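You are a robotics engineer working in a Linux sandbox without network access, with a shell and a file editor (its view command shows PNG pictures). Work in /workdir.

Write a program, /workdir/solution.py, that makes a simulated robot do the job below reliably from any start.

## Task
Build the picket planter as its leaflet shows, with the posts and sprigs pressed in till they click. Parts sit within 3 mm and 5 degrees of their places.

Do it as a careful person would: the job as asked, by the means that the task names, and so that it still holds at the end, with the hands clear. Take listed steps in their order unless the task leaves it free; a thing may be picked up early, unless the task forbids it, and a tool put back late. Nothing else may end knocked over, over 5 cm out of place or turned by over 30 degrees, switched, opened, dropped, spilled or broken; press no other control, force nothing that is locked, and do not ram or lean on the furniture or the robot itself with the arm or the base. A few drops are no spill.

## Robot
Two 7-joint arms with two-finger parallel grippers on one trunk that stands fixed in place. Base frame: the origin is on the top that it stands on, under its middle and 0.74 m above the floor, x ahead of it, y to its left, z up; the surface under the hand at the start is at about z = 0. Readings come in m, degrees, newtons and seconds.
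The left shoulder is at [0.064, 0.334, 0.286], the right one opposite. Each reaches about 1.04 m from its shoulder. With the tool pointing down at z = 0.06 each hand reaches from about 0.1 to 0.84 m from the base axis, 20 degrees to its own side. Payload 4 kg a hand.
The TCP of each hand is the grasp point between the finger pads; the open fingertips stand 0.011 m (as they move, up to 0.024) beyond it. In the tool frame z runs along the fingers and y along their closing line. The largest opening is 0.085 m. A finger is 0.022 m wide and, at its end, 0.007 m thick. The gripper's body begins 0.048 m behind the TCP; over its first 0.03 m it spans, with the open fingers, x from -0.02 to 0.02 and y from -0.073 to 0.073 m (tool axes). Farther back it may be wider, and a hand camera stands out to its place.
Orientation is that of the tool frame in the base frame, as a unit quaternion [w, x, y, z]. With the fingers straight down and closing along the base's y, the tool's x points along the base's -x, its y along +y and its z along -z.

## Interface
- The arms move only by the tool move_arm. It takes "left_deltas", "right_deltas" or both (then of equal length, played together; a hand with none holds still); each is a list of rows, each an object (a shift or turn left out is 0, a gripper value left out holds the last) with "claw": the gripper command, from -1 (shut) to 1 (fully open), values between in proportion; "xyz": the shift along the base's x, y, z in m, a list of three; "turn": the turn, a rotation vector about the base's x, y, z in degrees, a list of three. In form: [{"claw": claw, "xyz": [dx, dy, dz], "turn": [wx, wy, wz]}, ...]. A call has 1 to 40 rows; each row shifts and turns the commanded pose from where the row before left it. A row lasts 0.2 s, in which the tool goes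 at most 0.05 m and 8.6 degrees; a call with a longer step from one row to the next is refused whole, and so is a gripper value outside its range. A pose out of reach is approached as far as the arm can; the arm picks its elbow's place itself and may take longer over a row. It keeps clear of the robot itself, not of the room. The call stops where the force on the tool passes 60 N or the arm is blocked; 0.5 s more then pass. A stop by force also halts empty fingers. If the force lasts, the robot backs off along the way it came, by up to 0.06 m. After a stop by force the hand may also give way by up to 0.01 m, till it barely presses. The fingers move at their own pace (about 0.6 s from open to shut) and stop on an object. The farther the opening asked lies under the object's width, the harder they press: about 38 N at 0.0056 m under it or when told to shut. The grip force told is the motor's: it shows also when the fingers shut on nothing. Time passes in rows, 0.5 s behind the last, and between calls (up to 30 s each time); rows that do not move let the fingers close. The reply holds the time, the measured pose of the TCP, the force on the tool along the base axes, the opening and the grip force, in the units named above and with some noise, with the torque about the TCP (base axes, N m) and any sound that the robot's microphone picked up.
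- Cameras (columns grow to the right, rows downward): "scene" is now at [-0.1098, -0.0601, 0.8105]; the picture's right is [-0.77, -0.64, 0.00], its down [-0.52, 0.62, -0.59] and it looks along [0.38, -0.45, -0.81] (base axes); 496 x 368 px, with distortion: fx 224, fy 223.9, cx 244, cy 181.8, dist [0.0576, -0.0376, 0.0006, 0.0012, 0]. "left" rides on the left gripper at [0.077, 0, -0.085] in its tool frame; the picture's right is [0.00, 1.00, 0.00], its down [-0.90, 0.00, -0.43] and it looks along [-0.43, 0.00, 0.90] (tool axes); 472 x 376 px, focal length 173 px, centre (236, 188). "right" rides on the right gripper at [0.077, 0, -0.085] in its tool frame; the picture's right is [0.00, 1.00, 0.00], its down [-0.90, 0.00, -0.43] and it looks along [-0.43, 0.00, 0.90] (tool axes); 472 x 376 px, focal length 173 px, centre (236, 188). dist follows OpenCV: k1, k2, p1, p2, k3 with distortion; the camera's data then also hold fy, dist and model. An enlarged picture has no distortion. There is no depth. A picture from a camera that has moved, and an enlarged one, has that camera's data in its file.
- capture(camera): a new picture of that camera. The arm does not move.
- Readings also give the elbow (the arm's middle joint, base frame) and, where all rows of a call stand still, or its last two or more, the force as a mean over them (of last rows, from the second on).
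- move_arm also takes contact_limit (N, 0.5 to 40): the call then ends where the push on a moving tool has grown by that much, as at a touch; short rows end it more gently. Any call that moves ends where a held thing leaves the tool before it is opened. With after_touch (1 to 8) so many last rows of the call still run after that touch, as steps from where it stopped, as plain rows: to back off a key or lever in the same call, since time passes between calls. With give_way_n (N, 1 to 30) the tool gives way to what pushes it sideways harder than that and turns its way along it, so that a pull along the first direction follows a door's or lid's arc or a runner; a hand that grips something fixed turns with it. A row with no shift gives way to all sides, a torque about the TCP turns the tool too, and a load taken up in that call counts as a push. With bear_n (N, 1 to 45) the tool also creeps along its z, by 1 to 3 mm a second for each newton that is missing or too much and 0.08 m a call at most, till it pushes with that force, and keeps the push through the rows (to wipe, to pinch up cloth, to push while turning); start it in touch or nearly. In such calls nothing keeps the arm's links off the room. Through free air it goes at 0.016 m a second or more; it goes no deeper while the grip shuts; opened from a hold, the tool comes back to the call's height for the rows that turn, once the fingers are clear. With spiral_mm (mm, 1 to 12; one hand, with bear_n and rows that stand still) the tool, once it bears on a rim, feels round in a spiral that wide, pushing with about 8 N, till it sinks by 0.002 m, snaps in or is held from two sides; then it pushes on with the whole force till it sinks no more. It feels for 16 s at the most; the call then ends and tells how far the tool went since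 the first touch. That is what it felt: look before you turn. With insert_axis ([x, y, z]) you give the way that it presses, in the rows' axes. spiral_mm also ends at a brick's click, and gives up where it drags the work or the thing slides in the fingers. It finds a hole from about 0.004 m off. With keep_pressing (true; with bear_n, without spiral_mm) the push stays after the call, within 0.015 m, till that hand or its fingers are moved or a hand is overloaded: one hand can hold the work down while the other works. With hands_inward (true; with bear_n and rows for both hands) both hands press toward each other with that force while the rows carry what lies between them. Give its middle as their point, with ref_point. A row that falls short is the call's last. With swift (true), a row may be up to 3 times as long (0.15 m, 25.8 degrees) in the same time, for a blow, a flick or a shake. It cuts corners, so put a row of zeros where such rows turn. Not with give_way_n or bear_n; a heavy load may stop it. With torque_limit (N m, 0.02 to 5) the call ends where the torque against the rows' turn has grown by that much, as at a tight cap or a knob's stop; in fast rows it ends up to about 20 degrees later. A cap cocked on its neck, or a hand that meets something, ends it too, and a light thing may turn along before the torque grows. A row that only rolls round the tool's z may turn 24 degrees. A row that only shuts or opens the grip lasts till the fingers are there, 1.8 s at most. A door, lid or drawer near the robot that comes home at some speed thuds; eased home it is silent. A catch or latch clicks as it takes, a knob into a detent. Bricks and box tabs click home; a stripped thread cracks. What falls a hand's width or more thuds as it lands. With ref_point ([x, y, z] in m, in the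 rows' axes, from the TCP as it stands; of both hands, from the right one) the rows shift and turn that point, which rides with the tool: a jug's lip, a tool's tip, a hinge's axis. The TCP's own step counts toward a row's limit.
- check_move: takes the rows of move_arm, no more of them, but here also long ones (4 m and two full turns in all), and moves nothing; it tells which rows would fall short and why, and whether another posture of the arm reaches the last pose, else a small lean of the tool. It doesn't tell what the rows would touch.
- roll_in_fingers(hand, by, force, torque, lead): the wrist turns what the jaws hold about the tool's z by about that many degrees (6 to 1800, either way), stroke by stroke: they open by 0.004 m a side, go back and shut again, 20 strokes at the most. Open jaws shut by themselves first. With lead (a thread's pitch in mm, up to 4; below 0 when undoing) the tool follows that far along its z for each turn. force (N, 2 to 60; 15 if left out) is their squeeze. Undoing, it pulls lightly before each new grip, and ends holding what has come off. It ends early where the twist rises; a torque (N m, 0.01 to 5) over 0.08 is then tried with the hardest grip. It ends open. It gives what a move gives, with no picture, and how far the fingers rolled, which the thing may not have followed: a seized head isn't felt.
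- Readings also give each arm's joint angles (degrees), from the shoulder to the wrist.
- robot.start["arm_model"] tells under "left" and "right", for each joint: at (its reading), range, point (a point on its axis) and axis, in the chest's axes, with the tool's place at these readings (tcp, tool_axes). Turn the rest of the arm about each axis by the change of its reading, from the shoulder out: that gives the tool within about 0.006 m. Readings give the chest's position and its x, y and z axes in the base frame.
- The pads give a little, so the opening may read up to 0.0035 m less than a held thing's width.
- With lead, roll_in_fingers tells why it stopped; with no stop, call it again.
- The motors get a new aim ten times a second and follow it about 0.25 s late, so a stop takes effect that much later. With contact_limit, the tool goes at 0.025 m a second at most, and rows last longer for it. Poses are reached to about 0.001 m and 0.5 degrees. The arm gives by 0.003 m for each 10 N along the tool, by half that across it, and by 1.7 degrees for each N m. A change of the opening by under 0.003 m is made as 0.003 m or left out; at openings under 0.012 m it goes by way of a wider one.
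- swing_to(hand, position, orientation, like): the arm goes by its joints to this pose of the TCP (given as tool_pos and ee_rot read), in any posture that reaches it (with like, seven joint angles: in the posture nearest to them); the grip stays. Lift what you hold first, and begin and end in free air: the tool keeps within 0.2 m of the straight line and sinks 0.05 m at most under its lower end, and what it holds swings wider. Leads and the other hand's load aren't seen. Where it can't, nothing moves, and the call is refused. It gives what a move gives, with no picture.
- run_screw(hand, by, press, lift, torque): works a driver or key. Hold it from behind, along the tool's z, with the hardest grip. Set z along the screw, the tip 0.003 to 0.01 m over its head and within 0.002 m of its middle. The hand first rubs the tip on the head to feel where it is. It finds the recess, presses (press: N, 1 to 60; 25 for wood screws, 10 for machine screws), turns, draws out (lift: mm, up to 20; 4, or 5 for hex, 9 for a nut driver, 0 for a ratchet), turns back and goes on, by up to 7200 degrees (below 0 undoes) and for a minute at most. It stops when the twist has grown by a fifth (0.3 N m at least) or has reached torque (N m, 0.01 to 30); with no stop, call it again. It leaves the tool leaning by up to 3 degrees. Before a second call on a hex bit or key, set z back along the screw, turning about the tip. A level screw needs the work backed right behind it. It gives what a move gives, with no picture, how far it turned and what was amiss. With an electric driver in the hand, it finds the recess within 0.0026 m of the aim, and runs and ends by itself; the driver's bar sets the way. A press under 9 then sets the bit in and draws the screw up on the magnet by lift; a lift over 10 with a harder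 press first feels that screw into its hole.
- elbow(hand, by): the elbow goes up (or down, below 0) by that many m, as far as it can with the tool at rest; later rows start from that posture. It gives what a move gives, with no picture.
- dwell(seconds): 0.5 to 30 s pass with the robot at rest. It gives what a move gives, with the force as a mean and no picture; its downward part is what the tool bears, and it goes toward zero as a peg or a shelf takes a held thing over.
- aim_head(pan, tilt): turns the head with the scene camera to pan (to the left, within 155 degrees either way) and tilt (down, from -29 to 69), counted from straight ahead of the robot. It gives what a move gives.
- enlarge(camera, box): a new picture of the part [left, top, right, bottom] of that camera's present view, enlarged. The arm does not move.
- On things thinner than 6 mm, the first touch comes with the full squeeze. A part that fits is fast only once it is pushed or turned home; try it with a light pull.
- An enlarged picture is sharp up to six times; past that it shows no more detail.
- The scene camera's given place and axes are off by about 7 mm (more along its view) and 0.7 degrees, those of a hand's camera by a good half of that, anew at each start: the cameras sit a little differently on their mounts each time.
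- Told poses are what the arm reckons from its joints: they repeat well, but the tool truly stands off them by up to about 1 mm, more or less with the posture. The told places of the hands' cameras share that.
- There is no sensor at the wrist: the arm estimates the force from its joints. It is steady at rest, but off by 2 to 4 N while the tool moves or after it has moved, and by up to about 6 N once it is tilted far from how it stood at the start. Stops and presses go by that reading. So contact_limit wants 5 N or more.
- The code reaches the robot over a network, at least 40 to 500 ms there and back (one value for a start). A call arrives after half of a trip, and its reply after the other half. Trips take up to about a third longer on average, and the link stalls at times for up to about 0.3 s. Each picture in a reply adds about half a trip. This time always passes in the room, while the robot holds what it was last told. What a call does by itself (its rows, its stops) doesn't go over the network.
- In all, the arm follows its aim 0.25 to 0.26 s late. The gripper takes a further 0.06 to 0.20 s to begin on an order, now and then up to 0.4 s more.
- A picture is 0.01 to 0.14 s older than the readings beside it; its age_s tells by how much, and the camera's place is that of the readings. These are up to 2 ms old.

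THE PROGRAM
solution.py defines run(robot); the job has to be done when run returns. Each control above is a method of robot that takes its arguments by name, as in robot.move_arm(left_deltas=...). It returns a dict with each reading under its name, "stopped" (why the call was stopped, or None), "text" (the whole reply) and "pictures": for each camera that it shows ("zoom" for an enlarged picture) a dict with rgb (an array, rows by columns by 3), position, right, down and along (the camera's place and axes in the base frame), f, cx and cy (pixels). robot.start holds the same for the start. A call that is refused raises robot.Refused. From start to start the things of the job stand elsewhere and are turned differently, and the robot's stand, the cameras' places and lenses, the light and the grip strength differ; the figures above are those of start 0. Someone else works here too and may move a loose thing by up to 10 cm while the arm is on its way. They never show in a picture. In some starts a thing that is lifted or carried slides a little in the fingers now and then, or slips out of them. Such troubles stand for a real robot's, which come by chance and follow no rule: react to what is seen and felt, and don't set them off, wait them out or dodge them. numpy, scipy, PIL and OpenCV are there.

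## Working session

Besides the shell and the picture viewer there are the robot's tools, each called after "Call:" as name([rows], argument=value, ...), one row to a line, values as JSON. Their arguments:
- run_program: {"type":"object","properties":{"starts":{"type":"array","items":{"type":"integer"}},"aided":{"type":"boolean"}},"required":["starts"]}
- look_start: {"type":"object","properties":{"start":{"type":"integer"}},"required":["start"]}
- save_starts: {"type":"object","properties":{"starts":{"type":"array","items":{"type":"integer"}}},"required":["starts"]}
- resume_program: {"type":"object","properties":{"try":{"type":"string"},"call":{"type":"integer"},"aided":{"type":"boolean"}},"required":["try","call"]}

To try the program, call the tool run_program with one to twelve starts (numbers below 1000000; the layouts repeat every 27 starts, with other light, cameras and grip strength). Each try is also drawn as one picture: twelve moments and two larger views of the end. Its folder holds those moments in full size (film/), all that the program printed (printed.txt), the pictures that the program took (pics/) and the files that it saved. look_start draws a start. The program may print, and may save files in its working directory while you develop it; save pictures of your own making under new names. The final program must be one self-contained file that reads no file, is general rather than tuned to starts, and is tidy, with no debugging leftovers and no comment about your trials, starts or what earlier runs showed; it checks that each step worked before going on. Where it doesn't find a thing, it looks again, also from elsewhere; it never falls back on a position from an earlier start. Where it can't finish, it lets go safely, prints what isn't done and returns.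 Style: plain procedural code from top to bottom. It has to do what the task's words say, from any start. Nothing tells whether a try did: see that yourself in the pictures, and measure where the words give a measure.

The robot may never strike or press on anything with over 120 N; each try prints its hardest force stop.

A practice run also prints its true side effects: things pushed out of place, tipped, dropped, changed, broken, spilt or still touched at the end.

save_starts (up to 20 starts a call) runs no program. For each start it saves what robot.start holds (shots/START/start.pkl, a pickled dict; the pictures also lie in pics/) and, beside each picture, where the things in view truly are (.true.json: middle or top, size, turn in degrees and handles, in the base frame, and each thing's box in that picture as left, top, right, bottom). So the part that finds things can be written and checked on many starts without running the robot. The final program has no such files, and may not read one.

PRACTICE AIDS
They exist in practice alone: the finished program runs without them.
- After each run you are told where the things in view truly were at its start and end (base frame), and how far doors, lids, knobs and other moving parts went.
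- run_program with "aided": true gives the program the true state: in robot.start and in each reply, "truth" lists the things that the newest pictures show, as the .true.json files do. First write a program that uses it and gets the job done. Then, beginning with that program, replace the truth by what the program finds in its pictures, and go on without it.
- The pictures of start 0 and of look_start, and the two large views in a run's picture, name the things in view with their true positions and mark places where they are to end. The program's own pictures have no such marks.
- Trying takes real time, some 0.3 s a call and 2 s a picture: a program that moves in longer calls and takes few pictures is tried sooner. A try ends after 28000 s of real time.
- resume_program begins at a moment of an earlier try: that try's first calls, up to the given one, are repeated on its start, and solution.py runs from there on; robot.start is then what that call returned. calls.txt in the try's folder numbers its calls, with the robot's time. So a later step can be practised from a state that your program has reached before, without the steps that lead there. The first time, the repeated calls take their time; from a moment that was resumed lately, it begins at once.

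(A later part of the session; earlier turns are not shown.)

```bash
cd /workdir && cat parts/52_find.py parts/50_room.py
```

```text
def work_grid(job, step, height):
    return table_grid(np.arange(-0.1, 0.66, step), np.arange(job["edge"] - 0.02, job["edge"] + 0.82, step), height)


def best_frames(views, frames, samples, count):
    scores = np.concatenate([colour_scores(views, chunk, samples)
                             for chunk in np.array_split(frames, len(frames) // 2000 + 1)])
    return frames[np.argsort(-scores)[:count]]


def flat_frames(places, yaws):
    return np.array([pose(place, rot) for rot in spin_matrices(Z, np.radians(yaws)) for place in places])


def find_base(job, views):
    """The base's frame, or None."""
    grid, base = work_grid(job, 0.005, FOAM_TOP), MODELS["base"]
    foam = ndimage.uniform_filter(colour_votes(views, grid, FOAM), 21)
    fits = []
    for place in peaks(grid, foam, 0.4, 0.1, 2):
        frame = best_frames(views, flat_frames([place * [1, 1, 0]], range(0, 90, 5)), base["samples"], 1)[0]
        frame, _ = climb(lambda frames: colour_scores(views, frames, base["samples"]), frame, (20, 20, 0, 0, 0, 12))
        near = sorted(views, key=lambda view: -colour_scores([view], frame, base["samples"]))[:3]
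        fits += [fit_shape(base["shape"], frame @ turned(Z, a), near, (8, 8, 3, 0, 0, 4)) for a in (0, 90)]
    frame, share = max(fits, key=lambda fit: fit[1], default=(None, 0))
    return levelled(frame) if share > 0.25 else None


def levelled(frame, height=0.0):
    return pose([*frame[:2, 3], height], turn(Z, heading(frame[:3, 0])))


def pose_error(frame, other):
    """Shift (m) and turn (rad) from one frame to another, in the first one's axes."""
    between = inverse(frame) @ other
    return np.concatenate([between[:3, 3], Rotation.from_matrix(between[:3, :3]).as_rotvec()])


def calibrate(job, views):
    """Works out from views of the base where it is and how the hands' cameras sit; tells whether the views agree."""
    sightings = []
    for view in views:
        frame, _ = fit_shape(MODELS["base"]["shape"], job["base"], [view], (14, 14, 14, 1, 1, 3))
        frame, share = fit_shape(MODELS["base"]["shape"], frame, [view], (3, 3, 3, 1.5, 1.5, 1), tries=100)
        if share > 0.5:
            sightings.append((view, inverse(view["frame"]) @ frame))

    def unpack(values):
        mounts = {hand: nudged(np.eye(4), values[3 + 6 * k:9 + 6 * k]) for k, hand in enumerate(HANDS)}
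        return nudged(job["base"], np.array([values[0], values[1], 0, 0, 0, values[2]])), mounts

    def misses(values):
        base, mounts = unpack(values)
        noise = in_steps((0.5, 0.5, 0.5, 0.2, 0.2, 0.15))
        errors = [pose_error(base, view["told"] @ mounts[view["camera"]] @ seen) / noise for view, seen in sightings]
        return np.concatenate(errors + [values[3:] / np.tile(in_steps((3, 3, 3, 0.4, 0.4, 0.4)), 2)])

    solution = least_squares(misses, np.zeros(15), x_scale=1e-3)
    cameras = [view["camera"] for view, _ in sightings]
    if np.abs(solution.fun).max() > 6 or min(map(cameras.count, HANDS)) < 2:
        return False
    job["base"], mounts = unpack(solution.x)
    job["mount_error"].update(mounts)
    return True


def find_table(job, views):
    """The table's right and far edges; a wall stands just beyond each."""
    xs, ys = np.arange(0.0, 0.9, 0.002), np.arange(job["edge"] - 0.1, job["edge"] + 0.35, 0.002)
    wood = ndimage.binary_opening(colour_votes(views, table_grid(xs, ys), WOOD) > 0.7, np.ones((5, 5)))
    return ys[wood.sum(0) > 25].min(), xs[wood.sum(1) > 25].max()


def best_fit(views, frames, samples, spread, starts=4):
    """The best of these frames by colour, refined, and its score."""
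    return max((climb(lambda tried: colour_scores(views, tried, samples), frame, spread)
                for frame in best_frames(views, frames, samples, starts)),
               key=lambda fit: fit[1])


def find_leaflet(job, views):
    places = table_grid(np.arange(0.45, job["far"], 0.01), job["edge"] + np.arange(0.2, 0.7, 0.02)).reshape(-1, 3)
    frame, score = best_fit(views, flat_frames(places, range(-16, 17, 4)), MODELS["leaflet"]["samples"],
                            (8, 20, 0, 0, 0, 3), 2)
    return frame if score > 0.6 else None


def find_holder(job, views):
    grid, holder = work_grid(job, 0.002, 0.028), MODELS["holder"]
    wood = ndimage.uniform_filter(colour_votes(views, grid, WOOD), 15)
    holes = peaks(grid, colour_votes(views, grid, HOLLOW) * wood ** 3, 0.25, 0.02, 14)
    if not holes:
        return None
    frames = np.concatenate([flat_frames(holes, range(0, 360, 2)) @ pose(-hole) for hole in holder["samples"][:7, :3]])
    frame, share = max((fit_shape(holder["shape"], frame, views, (4, 4, 0, 0, 0, 2), tries=200)
                        for frame in best_frames(views, frames, holder["samples"], 6)),
                       key=lambda fit: fit[1])
    return frame if share > 0.3 else None


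def placed_samples(frame, samples):
    return np.column_stack([carry(frame, samples[:, :3]), samples[:, 3:]])


def find_rack(job, views):
    """The rack's frame, found by the parts that stand in it, or None."""
    parts = [placed_samples(slot, MODELS[kind]["samples"])[::2] * [1, 1, 1, 1, 2] for kind, slot in SLOTS]
    samples = np.vstack([MODELS["rack"]["samples"]] + parts)
    grid = work_grid(job, 0.003, 0.07)
    white = colour_votes(views, grid, WHITE) ** 2
    slender = (white - ndimage.grey_opening(white, 12)) * (np.linalg.norm(grid - job["base"][:3, 3], axis=-1) > 0.14)
    around = table_grid(np.arange(-0.07, 0.071, 0.01), np.arange(-0.07, 0.071, 0.01)).reshape(-1, 3)
    places = peaks(grid, ndimage.uniform_filter(slender, 55), 0, 0.15, 2)
    frames = np.concatenate([flat_frames(around + place * [1, 1, 0], range(0, 360, 6)) for place in places])
    frame, score = best_fit(views, frames, samples, (10, 10, 0, 0, 0, 6), 8)
    return frame if score > 0.65 else None


def sunk(kind, frames):
    """How far a part would reach below the table top in each of these frames."""
    balls = place_balls(frames, MODELS[kind]["balls"])
    return np.maximum(0, (0.7 * balls[..., 3] - balls[..., 2]).max(-1))


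def without(views, kind, frame):
    """The views with this part blanked out."""
    balls = place_balls(frame, MODELS[kind]["balls"] * [1, 1, 1, 1.1])
    for view in views:
        colour_masks(view)
    return [dict(view, free_range=np.where(free_range(view, balls) < 9, 0, view["free_range"])) for view in views]


def lying_score(views, kind, frames, known=()):
    """How well the colours show a sprig in these frames, less for reaching into the table or into known solids."""
    inside = gaps(place_balls(frames, MODELS[kind]["balls"][::3] * [1, 1, 1, 0.3]), known, 0.0).min(-1)
    return colour_scores(views, frames, MODELS[kind]["samples"]) - 25 * sunk(kind, frames) + 25 * inside


def lying_sprig(views, kind, place, known):
    """The best frame by colour for a sprig that lies with its leaves near this place."""
    middle = MODELS[kind]["middle"]
    ways = [turn(Z, a) @ turn(Y, tilt) for tilt in (70, 82, 91, 103) for a in range(0, 360, 7)]
    frames = np.array([pose(place, way) @ pose(shift * Z - middle) for way in ways for shift in (-0.012, 0, 0.012)])
    frame = frames[lying_score(views, kind, frames, known).argmax()]
    for spread in ((12, 12, 10, 10, 10, 0), (4, 4, 4, 3, 3, 0)):
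        frame, _ = climb(lambda tried: lying_score(views, kind, tried, known), frame, spread, middle, 120)
    return frame


def standing_score(views, kind, frame):
    """How well the views show a sprig standing there; from above, its stem is hidden."""
    head = SPRIG_LEAVES[kind] + HEAD
    if kind == "blossom":
        crown = samples_of(WHITE, 1, along_z([head + 0.008], 0.0125))
    else:
        crown = samples_of(FRUIT, 1, along_z([head], 0.009))
    leaves = samples_of(LEAF, 1, along_z(SPRIG_LEAVES[kind] + np.array([0.025, 0.04]), 0.014))
    return min(colour_scores(views, frame, crown), colour_scores(views, frame, leaves) + 0.25)


def leafy_places(job, views, count):
    grid = np.stack([work_grid(job, 0.006, height) for height in np.arange(0.02, 0.085, 0.008)], 2)
    leafy = ndimage.uniform_filter(colour_votes(views, grid, LEAF), (4, 4, 1)) - grid[..., 2]
    places, leafy = grid[leafy > 0.45], leafy[leafy > 0.45]
    outside = gaps(np.column_stack([places, 0 * leafy]), placed_solids(job["leaflet"], MODELS["leaflet"]["solids"])) > 0
    return peaks(places[outside], leafy[outside], 0.45, 0.028, count)


def standing_sprigs(job, views, wanted):
    """The sprigs of the wanted kinds that stand in the holder or in open holes of the base, as (kind, frame)."""
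    found, wanted = [], list(wanted)
    holes = carry(job["holder"], MODELS["holder"]["samples"][:7, :3])
    guesses = [(kind, pose(hole - SPRIG_PEG * Z)) for hole in holes for kind in sorted(set(wanted))]
    guesses += [(kind, job["base"] @ frame) for kind, frame in (PLACES[place] for place in open_places(job))]
    while wanted:
        best = max((guess for guess in guesses if guess[0] in wanted), key=lambda guess: standing_score(views, *guess))
        if standing_score(views, *best) < 0.5:
            break
        found.append(best)
        wanted.remove(best[0])
        views = without(views, *best)
    return found


def lying_sprigs(job, views, wanted):
    """The sprigs of the wanted kinds that lie about, as (kind, frame); the plainest are taken first."""
    found, left_over, known = [], views, obstacles(job)[1:]

    def is_wanted(kind):
        alike = ("blossom",) if kind == "blossom" else ("tall", "short")
        return sum(other in alike for other, _ in found) < sum(other in alike for other in wanted)

    def score(guess):
        return lying_score(left_over, *guess, known) if is_wanted(guess[0]) else 0

    for _ in range(3):
        if len(found) == len(wanted):
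            break
        guesses = [(kind, lying_sprig(left_over, kind, place, known))
                   for place in leafy_places(job, left_over, 2 * (len(wanted) - len(found)))
                   for kind in sorted(set(wanted))]
        for least in (0.8, 0.7, 0.6, 0.5):
            count = len(found)
            while guesses and score(best := max(guesses, key=score)) >= least:
                found.append(best)
                left_over = without(left_over, *best)
            if len(found) > count:
                break
    return sort_by_length(views, found, wanted)


def fit_part(views, kind, frame, spread, basis, tries=500):
    """Like fit_shape; the basis's z runs along the part. A blossom's five lobes are tried all round."""
    if kind != "blossom":
        return fit_shape(MODELS[kind]["shape"], frame, views, (*spread[:5], 0 if kind in SPRIG_LEAVES else spread[5]),
                         basis, tries=tries)
    return max((fit_shape(MODELS[kind]["shape"], frame @ turned(Z, spin), views, (*spread[:5], 13), basis, tries=tries)
                for spin in (0, -24, 24)),
               key=lambda fit: fit[1])


def fit_share(kind, frame, view):
    """The share of a part's edges that one view shows where this frame has them."""
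    return fit_shape(MODELS[kind]["shape"], frame, [view], (1, 1, 1, 0.5, 0.5, 0.5),
                     frame @ pose(MODELS[kind]["middle"]), tries=30)[1]


def fit_sprig(views, kind, frame, spread=(5, 5, 5, 2, 2)):
    return fit_part(views, kind, frame, spread, frame @ pose(MODELS[kind]["middle"]))


def fit_lying(views, kind, frame, reach):
    """Fits a lying sprig, both from its frame and from where the colours put it. One view doesn't tell its height."""
    stereo = len(views) > 1
    level = pose(frame[:3, 3], axes_along(frame[:3, 2], Z))
    by_colour, _ = climb(lambda tried: lying_score(views, kind, tried), level,
                         (reach * stereo, reach, reach, reach, reach * stereo / 2, 0), MODELS[kind]["middle"])
    fit = max((fit_sprig(views, kind, start, (5, 5, 4, 3, 3))
               for start in (frame, following(kind, frame, by_colour) @ frame)), key=lambda fit: fit[1])
    return max(fit, fit_sprig(views, kind, fit[0], (6, 6, 4, 4, 4)), key=lambda fit: fit[1])


def as_other_kind(kind, frame, other):
    return frame @ pose((SPRIG_LEAVES[kind] - SPRIG_LEAVES[other]) * Z)


def sort_by_length(views, sprigs, wanted):
    """Fits the sprigs' outlines, and tells the tall one from the short ones."""
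    fits = []
    for kind, frame in sprigs:
        fits.append({})
        for other in ["blossom"] if kind == "blossom" else sorted(set(wanted) - {"blossom"}):
            fitted, share = fit_lying(views, other, as_other_kind(kind, frame, other), 6)
            fits[-1][other] = fitted, share + lying_score(views, other, fitted)
    leads = [fit["tall"][1] - fit.get("short", (0, 0))[1] if "tall" in fit else -9 for fit in fits]
    all_there = sum("tall" in fit for fit in fits) > wanted.count("short")
    tall = int(np.argmax(leads)) if fits and (max(leads) > 0 or all_there) else None
    kinds = ["tall" if k == tall else "blossom" if "blossom" in fit else "short" for k, fit in enumerate(fits)]
    return [(kind, fit[kind][0]) for kind, fit in zip(kinds, fits)]


def lying_white_part(job, views, kind, known):
    """The frame of a post or panel that lies somewhere apart from the known solids, or None."""
    model = MODELS[kind]

    def score(frames):
        balls = place_balls(frames, model["balls"][::3] * [1, 1, 1, 0.5])
        return colour_scores(views, frames, model["lying"]) + 20 * np.minimum(gaps(balls, known, 0.001).min(-1), 0)

    grid = np.stack([work_grid(job, 0.005, height) for height in (0.007, 0.025, 0.045, 0.065)], 2)
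    white = ndimage.uniform_filter(colour_votes(views, grid, WHITE), (3, 3, 1)) - grid[..., 2]
    places, white = grid[white > 0.55], white[white > 0.55]
    apart = gaps(np.column_stack([places, 0 * white]), known) > 0
    ways = [turn(Z, a) @ turn(X, 90 + tilt) @ turn(Z, roll) for a in range(0, 360, 12) for tilt in (-50, -25, 0, 25)
            for roll in (-30, 0, 30)]
    guesses = []
    for place in peaks(places[apart], white[apart], 0.55, 0.035, 16):
        frames = np.array([pose(place, way) @ pose(shift * Z - model["middle"]) for way in ways
                           for shift in (-0.025, 0, 0.025)])
        guesses.append(climb(score, frames[score(frames).argmax()], (22, 8, 15, 12, 15, 15), model["middle"], 150))
    fits = []
    for frame, _ in sorted(guesses, key=lambda guess: -guess[1])[:3]:
        frame, _ = climb(score, frame, (8, 8, 8, 8, 8, 15), model["middle"])
        spread = (4, 4, 5, 5, 3, 10 if kind == "panel" else 45)
        frame, share = fit_shape(model["shape"], frame, views, spread, frame @ pose(model["middle"]))
        fits.append((share + score(frame), frame))
    worth, frame = max(fits, key=lambda fit: fit[0], default=(0, None))
    return frame if worth > 1.0 else None


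# ---------------------------------------------------------------- the room

POLE = [rod((0.0, 0, 0.06), (-0.14, 0, 0.78), 0.028), rod((-0.125, -0.02, 0.81), (-0.125, -0.02, 0.81), 0.11),
        slab((-0.08, -0.03, 0), (0.088, 0.03, 0.068)), rod((0, 0, 0), (0, 0, 0.01), 0.048)]
WALL_GAP = 0.012
PARKED = {"left": np.array([0.0, -28, 0, 75, 0, 85, 100]), "right": np.array([0.0, -28, 0, 75, 0, 85, -100])}


def table_grid(xs, ys, height=0.0):
    return np.stack([*np.meshgrid(xs, ys, indexing="ij"), np.full((len(xs), len(ys)), height)], -1)


def is_wood(rgb):
    red, green, _ = tints(rgb)
    return (red > 0.11) & (red < 0.6) & (green > 0.17) & (red + green > 0.38)


def table_edge(view):
    """The y of the table's right edge, beside which the wall stands."""
    xs, ys = np.arange(-0.1, 0.72, 0.005), np.arange(0.0, -1.3, -0.005)
    wood = ndimage.binary_opening(is_wood(sample(view["rgb"], project(view, table_grid(xs, ys)))), np.ones((3, 3)))
    columns = np.flatnonzero(wood.sum(0) > 8)
    return ys[columns.max()] if len(columns) > 30 else None


def obstacles(job, spared=None, give=0.0):
    """The table, then everything else but the arms, what they hold and the spared part.

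    Lying sprigs count as thinner by `give`."""
    solids = [slab((-1, -2, -1), (2, 2, 0)),
              slab((-2, -3, -1), (2, job["edge"] - WALL_GAP, 2)),
              slab((job["far"] + WALL_GAP, -2, -1), (2, 2, 2)),
              slab((-2, -3, -1), (2, job["edge"] - WALL_GAP / 2, 0.1))] + POLE
    if job["leaflet"] is None:
        return solids + [slab((-0.1, -2, 0), (2, 2, 0.225)), slab((0.57, -2, 0), (2, 2, 0.3))]
    solids += [slab((0.05, job["border"], 0), (2, 2, 0.11)), slab((0.05, job["border"] + 0.12, 0), (2, 2, 0.18)),
               box(pose((0.52, job["leaflet"][1, 3] + 1.3, 0), turn(Y, 19)) @ pose((0.1, 0, 0.16)), (0.1, 1, 0.2))]
    for name in ("base", "rack", "holder", "leaflet"):
        if job[name] is not None:
            solids += placed_solids(job[name], MODELS[name]["solids"])
    for part in job["loose"] + built_parts(job):
        if part is not spared:
            soft = give * (part["kind"] in SPRIG_LEAVES and not is_upright(part))
            solids += [(frame, half, radius - soft) for frame, half, radius in part_solids(part)]
    return solids


def keep_out(job):
    """The room that the finished planter takes."""
    return box(job["base"], (0.095, 0.095, 0.25))


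def built_parts(job):
    return [{"kind": PLACES[k][0], "frame": job["base"] @ PLACES[k][1]} for k in job["built"]]


def but_for(job, place):
    """The job as it would be without the part at this place."""
    return dict(job, built=[other for other in job["built"] if other != place])


def park(job, hand):
    if np.abs(joint_angles(job, hand) - PARKED[hand])[:6].max() > 5:
        swing(job, hand, [np.append(PARKED[hand][:6], np.clip(joint_angles(job, hand)[6], -150, 150))])


def joined_shape(name, parts):
    """A thing with the parts that stand in it (kinds and frames in its own frame) as one shape."""
    pieces, edges = list(MODELS[name]["shape"]["pieces"]), [MODELS[name]["shape"]["edges"]]
    for kind, frame in parts:
        shape = MODELS[kind]["shape"]
        pieces += placed_pieces(frame, shape["pieces"])
        if kind not in SPRIG_LEAVES:
            edges.append(np.hstack([carry(frame, shape["edges"][:, :3]), shape["edges"][:, 3:] @ frame[:3, :3].T]))
    return {"pieces": pieces, "edges": np.vstack(edges), "turned": []}


def planter_shape(job):
    return joined_shape("base", [PLACES[place] for place in job["built"]])
```

View /workdir/runs/034_start72/film.png

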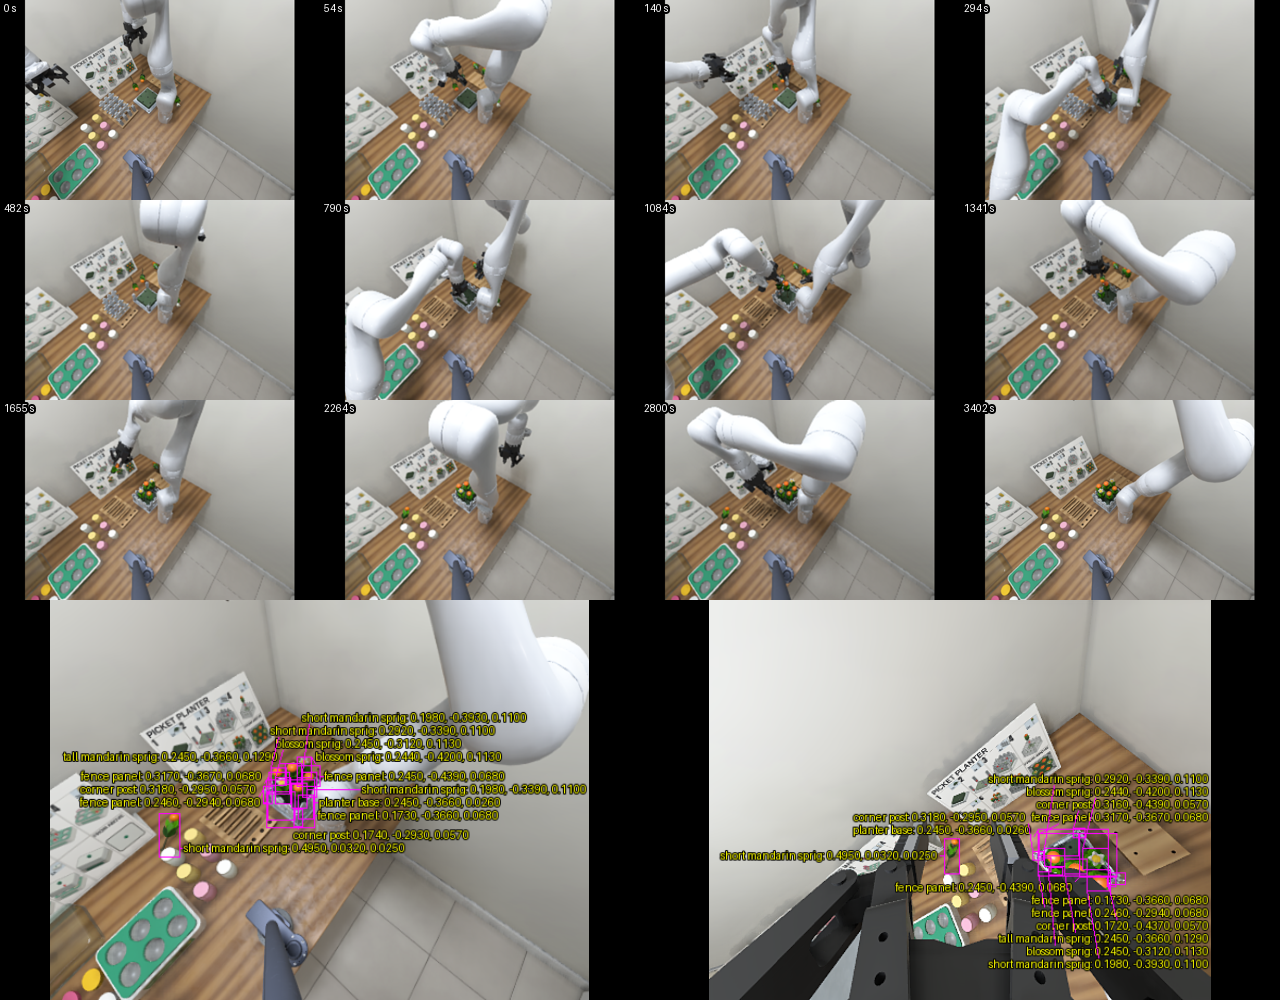

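View /workdir/runs/034_start40/film.png

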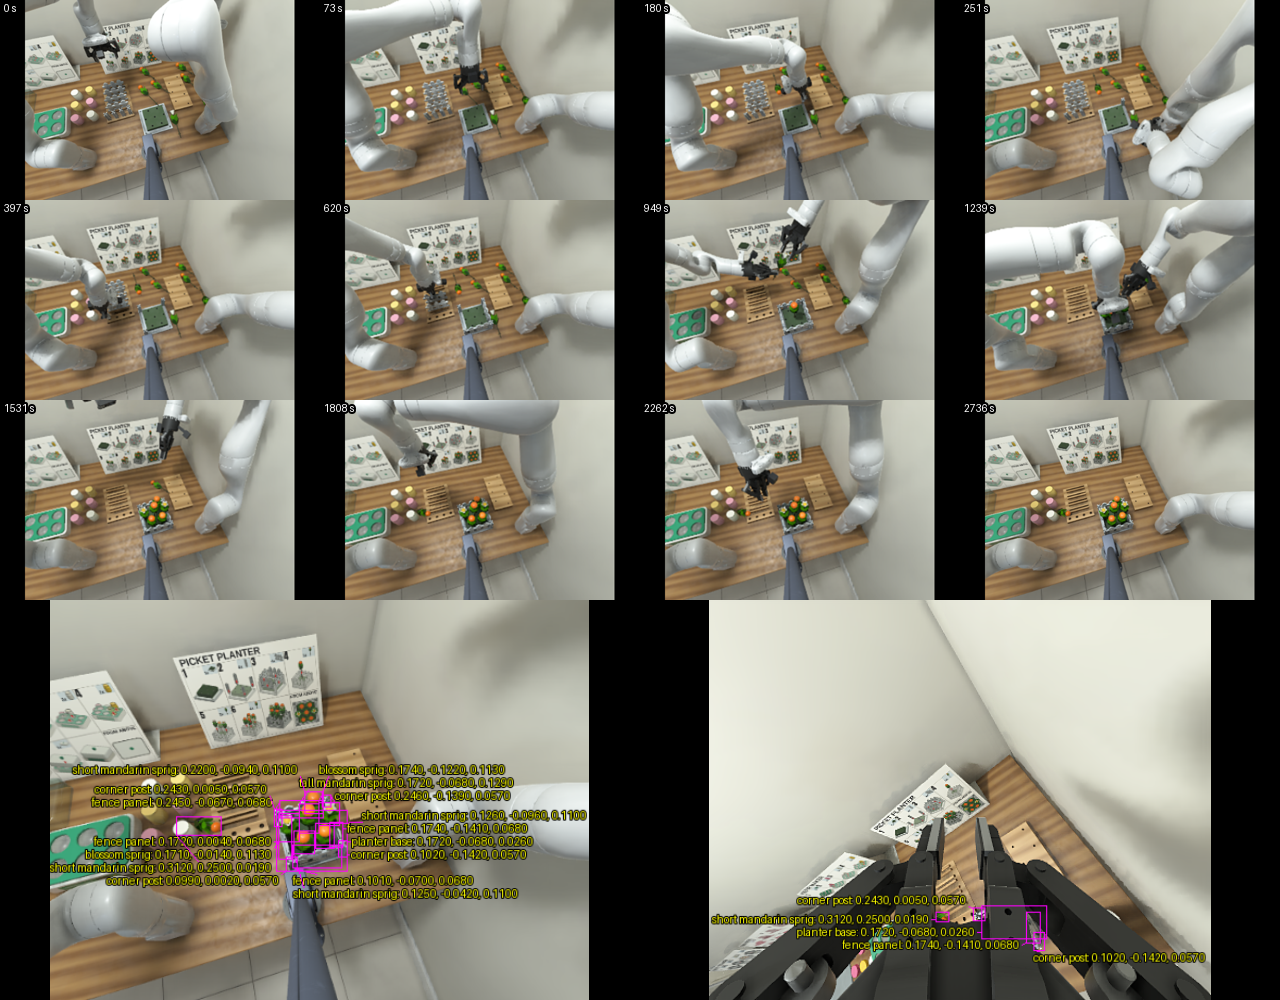

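```bash
cd /workdir && cat parts/60_plan.py
```

```text
# ---------------------------------------------------------------- planning grasps
# A grasp holds the tool's pose in the part's frame. Only "final" grasps can put a part into the planter.

def grasp_at(pinch, rot, width, depth, cost, zone, margin=0.012, final=False):
    """Fingers that come `margin` wider than `width` and close round the pinch point, their tips `depth` beyond it."""
    tool = pose(np.subtract(pinch, (fingertip(width) - depth) * rot[:, 2]), rot)
    return {"tool": tool, "pinch": np.array(pinch), "width": width, "open": width + margin,
            "cost": cost, "zone": zone, "final": final}


def leaning(lean, sideways=0):
    """The tool's axes when it points at the part's foot, leaning about its closing line."""
    return turn(Y, lean) @ DOWN @ turn(X, sideways)


def lean_cost(lean):
    return (lean / 45) ** 2 + 0.4 * (lean > 0)


def sprig_grasps(kind):
    head, width, depth = SPRIG_LEAVES[kind] + HEAD, 0.031, 0.007
    if kind == "blossom":
        head, width, depth = head + 0.005, 0.029, 0.009
    grasps = []
    leans = [(a, 0) for a in range(-120, 121, 12)] + [(a, b) for a in range(-36, 1, 12) for b in (-12, 12)]
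    for lean, sideways in leans:
        rot, sine, final = leaning(lean, sideways), np.sin(np.radians(lean)), -48 <= lean <= 0
        cost = 0.7 * lean_cost(lean) + abs(sideways) / 30 if final else 0.2
        pinch = head * Z + 0.004 * sine * rot[:, 0]
        grasps.append(grasp_at(pinch, rot, width, depth + 0.003 * abs(sine), cost, "top", 0.014, final))
    for height in sorted({0.048, SPRIG_LEAVES[kind] - 0.021}):
        for lean in (75, 90, 105, 120, 135, 150):
            grasps += [grasp_at(height * Z, leaning(side * lean), 0.006, 0.008, abs(lean - 95) / 150, "low", 0.02)
                       for side in (-1, 1)]
    for lean in (-135, -120, -105, -90, -75, 75, 90, 105, 120, 135):
        grasps += [grasp_at(height * Z, leaning(lean), 0.006, 0.0055, 0.6 + (height < SPRIG_PEG) / 2, "low", 0.008)
                   for height in (0.009, 0.044, SPRIG_LEAVES[kind] - 0.014)]
    grasps += [grasp_at(head * Z, leaning(side * lean), width, 0.005, 0.6, "top", 0.008)
               for lean in range(45, 121, 15) for side in (-1, 1)]
    return grasps


def post_grasps():
    grasps = [grasp_at(0.085 * Z, leaning(lean), 0.018, 0.016, lean_cost(lean), "top", 0.01, final=True)
              for lean in range(-40, 31, 10)]
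    for lean in (60, 75, 90, 105, 120):
        grasps += [grasp_at(height * Z, leaning(side * angle), 0.018, 0.007, abs(lean - 90) / 100, zone)
                   for side in (-1, 1) for height, zone, angle in ((0.082, "top", lean - 15), (0.03, "low", lean + 15))]
    return grasps


def panel_grasps():
    grasps = [grasp_at((x * np.sign(lean), 0, 0.061), leaning(lean), 0.008, 0.011, lean_cost(lean) + 8 * x, "top",
                       final=True)
              for lean in range(-40, 31, 10) for x in ((0, 0.02, 0.036) if abs(lean) > 15 else (0,))]
    grasps += [grasp_at((0, 0, 0.012), leaning(lean), 0.008, 0.01, 0.1, "low") for lean in (150, 180, 210)]
    for lean in (-25, -12, 0, 12, 25):
        for roll in (0, 180):
            rot = turn(X, lean) @ np.column_stack([Z, X, Y]) @ turn(Z, roll)
            grasps += [grasp_at(height * Z, rot, 0.025, 0.0022 - abs(lean) / 9000, 0.1 + abs(lean) / 25, "flat", 0.007)
                       for height in (0.036, 0.082)]
    return grasps


def clear_of_part(kind, grasp):
    """Whether the open hand stays off the part; the panel's solids don't show the gaps between its pickets."""
    hand = place_balls(grasp["tool"], hand_balls(grasp["open"]))
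    return grasp["zone"] == "flat" or gaps(hand, MODELS[kind]["solids"]).min() > 0.001


GRASPS = {kind: [grasp for grasp in grasps if clear_of_part(kind, grasp)] for kind, grasps in
          {"post": post_grasps(), "panel": panel_grasps(),
           **{kind: sprig_grasps(kind) for kind in SPRIG_LEAVES}}.items()}


def backed(tool, distance):
    return shifted(tool, -distance * tool[:3, 2])


def turns_of(kind):
    return np.array([turned(Z, angle) for angle in MODELS[kind]["turns"]])


def parked_solids(job, hand):
    return arm_solids(job["arms"][hand], PARKED[hand], rough_finger_balls(FULL_OPENING))


def best_option(job, hand, tools, width, way_of, solids, costs=0.0):
    """Among the tool poses, the cheapest at which the fingers have room and the arm can go its way."""
    arm = job["arms"][hand]
    span = np.linalg.norm(tools[:, :3, 3] - 0.3095 * tools[:, :3, 2] - arm["points"][1], axis=1)
    stations = np.stack([tools @ pose(-back * Z) for back in (0, 0.015, 0.04)], 1)
    raised = np.stack([pose(up * Z) @ tools for up in (0, 0.055, 0.11)], 1)
    room = gaps(place_balls(stations, hand_balls(width)), solids + columns(job), 0.01).min((1, 2))
    berth = gaps(place_balls(raised, hand_balls(width)), columns(job), 0.03).min((1, 2))
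    costs = costs + 0.7 * (1 - room / 0.01) ** 2 + (1 - berth / 0.03) ** 2 + 0.8 * np.abs(span - 0.47) + variety(job, 1)
    best = None
    for k in [k for k in np.argsort(costs) if room[k] > 0.001 and berth[k] > -0.008 and 0.23 < span[k] < 0.74][:8]:
        if best is not None and costs[k] > best["cost"] - 0.15:
            break
        way = way_of(tools[k])
        joints, merit = rate_postures(arm, way, solids + parked_solids(job, OTHER[hand]))
        if len(joints) and (best is None or costs[k] + 0.8 * (1 - merit[0]) < best["cost"]):
            best = {"hand": hand, "tool": tools[k], "way": way, "cost": costs[k] + 0.8 * (1 - merit[0])}
    return best


def cheapest(options):
    return min(filter(None, options), key=lambda option: option["cost"], default=None)


def is_upright(part):
    return part["frame"][2, 2] > 0.95


def lift_for(part):
    return 0.11 if part["kind"] in ("post", "panel") else 0.06 if is_upright(part) else 0.09


def pick_option(job, hand, part, grasp, solids):
    tools = part["frame"] @ turns_of(part["kind"]) @ grasp["tool"]
    costs = 2.5 * tools[:, 2, 1] ** 2
    for tried in job["failed"]:
        costs += 1.5 * np.exp(-(np.linalg.norm(tools[:, :3, 3] - tried[:3, 3], axis=1) / 0.02) ** 2)
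    option = best_option(job, hand, tools, grasp["open"],
                         lambda tool: [backed(tool, 0.07), tool, shifted(tool, lift_for(part) * Z)], solids, costs)
    return option and dict(option, grasp=grasp)


def hover_shift(job, place):
    """From a part's place to where it is held for a look: up, and away from the other sprigs or a near shoulder."""
    kind, frame = PLACES[place]
    if kind in SPRIG_LEAVES:
        return 0.1 * Z + 0.35 * job["base"][:3, :3] @ (frame[:3, 3] * [1, 1, 0])
    away = min(((carry(job["base"], frame[:3, 3]) - arm["points"][0]) * [1, 1, 0] for arm in job["arms"].values()),
               key=np.linalg.norm)
    return (0.06 if kind == "post" else 0.108) * Z + np.clip(0.15 - np.linalg.norm(away), 0, 0.04) * unit(away)


def place_option(job, hand, place, grasp, solids, grip=None):
    kind, frame = PLACES[place]
    tools = job["base"] @ frame @ turns_of(kind) @ (grasp["tool"] if grip is None else inverse(grip))
    shifts = (hover_shift(job, place), hover_shift(job, place) * Z, -0.008 * Z)
    tools = tools[~crowds_other_arm(job, hand, pose(shifts[0]) @ tools, grasp["width"], 0.02)]
    blind = ~in_plain_sight(carry(job["base"] @ frame, 0.06 * Z), (tools @ CAMERA_MOUNT)[:, :3, 3] + 0.03 * Z, solids)
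    option = best_option(job, hand, tools, grasp["open"] - 0.005,
                         lambda tool: [*(shifted(tool, by) for by in shifts), backed(tool, 0.05)], solids, 0.4 * blind)
    return option and dict(option, grasp=grasp)


def press_option(job, place):
    """How the tips of shut fingers can press on the top of a part."""
    kind, frame = PLACES[place]
    pinch = MODELS[kind]["top"] * Z + 0.0035 * Y
    leans = np.array([0, -15, -30])
    on_top = [grasp_at(pinch, leaning(lean), 0, 0, 0, "top")["tool"] for lean in leans]
    tools = np.concatenate([job["base"] @ frame @ turned(Z, spin) @ on_top for spin in range(0, 360, 30)])
    solids = obstacles(but_for(job, place))
    options = [best_option(job, hand, tools, 0, lambda tool: [shifted(tool, 0.05 * Z), shifted(tool, -0.004 * Z)],
                           solids, np.tile(lean_cost(leans), 12))
               for hand in HANDS]
    return cheapest(options)


def rest_option(job, hand):
    """How the held part can be laid, as flat as may be, on a free spot of the table."""
    held, rng, solids = job["held"][hand], job["rng"], obstacles(job)
    model, count = MODELS[held["kind"]], 2500
    others = solids[1:] + [keep_out(job)] + columns(job)
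    for tilt in (88, 60, 30, 0):
        frames = np.tile(np.eye(4), (count, 1, 1))
        frames[:, :3, :3] = spin_matrices(Z, rng.uniform(0, 2 * np.pi, count)) @ turn(X, tilt)
        spots = rng.uniform((0.05, job["edge"] + 0.05, 0), (job["far"] - 0.08, job["border"], 0), (count, 3))
        frames[:, :3, 3] = spots - frames[:, :3, :3] @ model["middle"]
        frames[:, 2, 3] -= (carry(frames[0], model["balls"][:, :3])[:, 2] - model["balls"][:, 3]).min()
        room = gaps(place_balls(frames, model["balls"]), others).min(1)
        costs = 2 * (1 - room / 0.05) ** 2 + 1.5 * np.linalg.norm(spots - (0.35, job["edge"] + 0.4, 0), axis=1)
        best = [k for k in np.argsort(costs) if room[k] > 0.008][:60]
        tools = (frames[best, None] @ turns_of(held["kind"]) @ inverse(held["grip"])).reshape(-1, 4, 4)
        costs = np.repeat(costs[best], len(model["turns"])) + 0.5 * (1 + tools[:, 2, 2]) + 2.5 * tools[:, 2, 1] ** 2
        option = best and best_option(job, hand, tools, held["grasp"]["open"],
                                      lambda tool: [shifted(tool, 0.09 * Z), tool, backed(tool, 0.07)], solids, costs)
        if option:
            return option
    return None


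def hand_gaps(kind, tool, width, grasp):
    """For each turn of the part, the room between a hand that holds it and one that comes for the grasp."""
    holder = place_balls(tool, hand_balls(width + 0.012))
    comer = place_balls(np.stack([turns_of(kind) @ backed(grasp["tool"], back) for back in (0, 0.03)], 1),
                        hand_balls(grasp["open"]))
    comer = comer.reshape(len(comer), -1, 4)
    return np.array([(cdist(balls[:, :3], holder[:, :3]) - balls[:, 3:] - holder[:, 3]).min() for balls in comer])


def can_pass(kind, held, grasp):
    return held["zone"] != grasp["zone"] and hand_gaps(kind, held["tool"], held["width"], grasp).max() > 0.006


def passes_between(kind, start, end):
    """The hands and grasps by which a part gets from one option's hold to another's; None if there is no such chain."""
    if start["hand"] != end["hand"]:
        return [end] if can_pass(kind, start["grasp"], end["grasp"]) else None
    if start["grasp"] is end["grasp"]:
        return []
    for middle in sorted(GRASPS[kind], key=lambda grasp: grasp["cost"]):
        if can_pass(kind, start["grasp"], middle) and can_pass(kind, middle, end["grasp"]):
            return [{"hand": OTHER[start["hand"]], "grasp": middle}, end]
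    return None


def pick_cost(grasp):
    return 0.2 if grasp["final"] else grasp["cost"]


def best_route(kind, starts, ends):
    """The cheapest way from one of the holds in `starts` to one in `ends`, as (cost, start, passes, end), or None."""
    routes = []
    for start, end in itertools.product(starts, ends):
        same_hand, same_grasp = start["hand"] == end["hand"], start["grasp"] is end["grasp"]
        extra = 0 if same_hand and same_grasp else (1.8 if same_hand else 1.1) + pick_cost(start["grasp"])
        routes.append((start["cost"] + end["cost"] + end["grasp"]["cost"] + extra, start, end))
    for cost, start, end in sorted(routes, key=lambda route: route[0])[:60]:
        passes = passes_between(kind, start, end)
        if passes is not None:
            return cost, start, passes, end
    return None


def pick_options(job, part, give):
    solids = obstacles(job, part, give)
    grasps = [grasp for grasp in GRASPS[part["kind"]] if grasp["zone"] == "top" or not is_upright(part)]
    return [option for hand in HANDS for grasp in grasps if (option := pick_option(job, hand, part, grasp, solids))]


def place_options(job, place, spared=None):
    solids = obstacles(job, spared)
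    grasps = [grasp for grasp in GRASPS[PLACES[place][0]] if grasp["final"]]
    return [option for hand in HANDS for grasp in grasps if (option := place_option(job, hand, place, grasp, solids))]


def plan_pass(job, giver, grasp):
    """A meeting in free air at which the other hand can take the held part with this grasp.

    Gives the posture of the giving arm, the part's frame and the pose of the taking tool."""
    taker, held, rng = OTHER[giver], job["held"][giver], job["rng"]
    room = hand_gaps(held["kind"], inverse(held["grip"]), held["grasp"]["width"], grasp)
    turns = turns_of(held["kind"])[room > min(0.02, room.max() - 0.002)]
    count = 6000
    frames = np.tile(np.eye(4), (count, 1, 1))
    frames[:, :3, :3] = Rotation.random(count, rng).as_matrix()
    middle = np.clip(job["edge"] + 0.35, -0.22, 0)
    places = rng.uniform((0.3, middle - 0.08, 0.22), (0.45, middle + 0.08, 0.4), (count, 3))
    frames[:, :3, 3] = places - frames[:, :3, :3] @ MODELS[held["kind"]]["middle"]
    tools = {giver: frames @ inverse(held["grip"]),
             taker: frames @ turns[rng.integers(len(turns), size=count)] @ grasp["tool"]}
    wrists = {hand: tool[:, :3, 3] - 0.33 * tool[:, :3, 2] for hand, tool in tools.items()}
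    costs = places[:, 2] + np.maximum(0, 0.4 - (wrists["left"] - wrists["right"])[:, 1]) * 3
    for hand, wrist in wrists.items():
        span = np.linalg.norm(wrist - job["arms"][hand]["points"][1], axis=1)
        costs += (np.maximum(0, np.abs(span - 0.46) - 0.1) + np.maximum(0, 0.33 - wrist[:, 2])
                  + np.maximum(0, job["edge"] + 0.12 - wrist[:, 1])) * 6
    costs += turn_angles(tool_pose(job, giver), tools[giver]) / 900
    solids, meetings = obstacles(job), []
    for k in np.argsort(costs)[:80]:
        give, take = tools[giver][k], tools[taker][k]
        give_joints, give_merit = rate_postures(job["arms"][giver], [give, backed(give, 0.07)],
                                                solids + parked_solids(job, taker), carried_balls(job, giver))
        if len(give_joints):
            best = np.argmin(np.abs(give_joints - joint_angles(job, giver)).sum(1) / 1500 - give_merit)
            giving = arm_solids(job["arms"][giver], give_joints[best], rough_finger_balls(held["grasp"]["open"]))
            take_joints, take_merit = rate_postures(job["arms"][taker], [backed(take, 0.07), take], solids + giving)
            if len(take_joints):
                meetings.append((costs[k] - give_merit[best] - take_merit[0], give_joints[best], frames[k], take))
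        if len(meetings) == 8:
            break
    if not meetings:
        raise Trouble(f"the hands found no place to pass the {held['kind']}")
    return min(meetings, key=lambda meeting: meeting[0])[1:]


# ---------------------------------------------------------------- choosing what to pick up

def part_gap(part, solids, lift=0.0):
    return gaps(place_balls(shifted(part["frame"], lift * Z), MODELS[part["kind"]]["balls"]), solids, 0.1).min()


def part_solids(part):
    return placed_solids(part["frame"], MODELS[part["kind"]]["solids"])


def is_covered(job, part):
    """Whether another loose part lies on this one."""
    solids = [solid for other in job["loose"] if other is not part and not is_upright(other)
              for solid in part_solids(other)]
    return min(part_gap(part, solids, lift) for lift in (0.015, 0.03, 0.045)) < min(part_gap(part, solids), 0) - 0.004


def in_the_way(job):
    """The loose parts that lie where others are to go."""
    solids = [solid for place, (kind, frame) in enumerate(PLACES) if place not in job["built"]
              for solid in part_solids({"kind": kind, "frame": job["base"] @ frame})]
    return [part for part in job["loose"] if part_gap(part, solids) < 0.004]


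def neighbours(job, parts):
    solids = [solid for part in parts for solid in part_solids(part)]
    return [other for other in job["loose"]
            if not is_upright(other) and all(other is not part for part in parts) and part_gap(other, solids) < 0.025]


def best_pick(job, part, ends, gives):
    """The best way to pick a part up, with its way into the planter in mind if `ends` are given.

    Where there is no other way, the fingers may brush lying sprigs aside, by one of the `gives` (m)."""
    for level, give in enumerate(gives):
        starts = pick_options(job, part, give)
        route = best_route(part["kind"], starts, ends) if ends else None
        if route:
            pick = dict(route[1], cost=route[0])
        else:
            pick = cheapest(dict(start, cost=start["cost"] + pick_cost(start["grasp"]) + 3) for start in starts)
        if pick:
            return dict(pick, part=part, frame=part["frame"], ends=ends, give=give, cost=pick["cost"] + level)
    return None


def choose_pick(job, place):
    """What to pick up next: a part that is in the way, one for this place, or one that hems those in."""
    kind = PLACES[place][0]
    blocking, wanted = in_the_way(job), [part for part in job["loose"] if part["kind"] == kind]
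    ends = place_options(job, place)
    for gives in ((0, 0.004), (0.004, 0.03)):
        for parts in (blocking, neighbours(job, blocking), wanted, neighbours(job, wanted)):
            pick = cheapest(best_pick(job, part, ends if part["kind"] == kind else [], gives)
                            for part in parts if gives[0] or not is_covered(job, part))
            if pick:
                return pick
    raise Trouble(f"no {kind} can be reached" if wanted else f"no {kind} was found")
```

```bash
cd /workdir && ls runs/034_start40 | head -20; sed -n '620,640p' runs/034_start40/calls.txt | cut -c1-300; echo; sed -n '596,632p' runs/034_start72/calls.txt | cut -c1-260; ls shots
```

```text
calls.txt
film
film.png
job_112.pkl
job_121.pkl
job_142.pkl
job_154.pkl
job_170.pkl
job_181.pkl
job_216.pkl
job_238.pkl
job_255.pkl
job_265.pkl
job_28.pkl
job_290.pkl
job_305.pkl
job_322.pkl
job_335.pkl
job_345.pkl
job_367.pkl
620 1567.7 s move_arm
621 1574.9 s swing_to
622 1576.3 s move_arm
623 1579.2 s swing_to
624 1579.3 s enlarge
625 1579.6 s enlarge
626 1581.3 s move_arm
627 1584.3 s move_arm
628 1585.6 s move_arm
629 1586.6 s move_arm
630 1588.2 s move_arm
631 1593.5 s swing_to
632 1596.2 s swing_to
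633 1602.0 s swing_to
634 1606.1 s swing_to
635 1608.2 s dwell
636 1611.4 s swing_to
637 1614.8 s swing_to
638 1618.6 s swing_to
639 1618.7 s enlarge
640 1627.2 s swing_to

596 1646.0 s move_arm
597 1647.8 s move_arm
598 1655.1 s swing_to
599 1658.4 s swing_to
600 1659.8 s swing_to
601 1665.2 s swing_to
602 1668.2 s swing_to
603 1669.7 s swing_to
604 1673.7 s swing_to
605 1676.2 s swing_to
606 1676.5 s enlarge
607 1677.1 s enlarge
608 1693.1 s move_arm
609 1697.0 s move_arm
610 1697.4 s enlarge
611 1697.9 s enlarge
612 1709.0 s move_arm
613 1710.0 s move_arm
614 1714.5 s move_arm
615 1715.8 s move_arm
616 1717.1 s move_arm
617 1718.3 s move_arm
618 1719.6 s move_arm
619 1720.6 s move_arm
620 1721.0 s enlarge
621 1721.6 s enlarge
622 1728.5 s move_arm
623 1733.6 s move_arm
624 1737.9 s swing_to
625 1739.5 s swing_to
626 1743.0 s swing_to
627 1746.2 s swing_to
628 1748.6 s dwell
629 1751.5 s swing_to
630 1751.8 s enlarge
631 1754.9 s swing_to
632 1755.3 s enlarge
0
1
10
11
12
13
14
15
16
17
18
19
2
20
21
22
23
24
25
26
3
4
5
6
7
8
9
```

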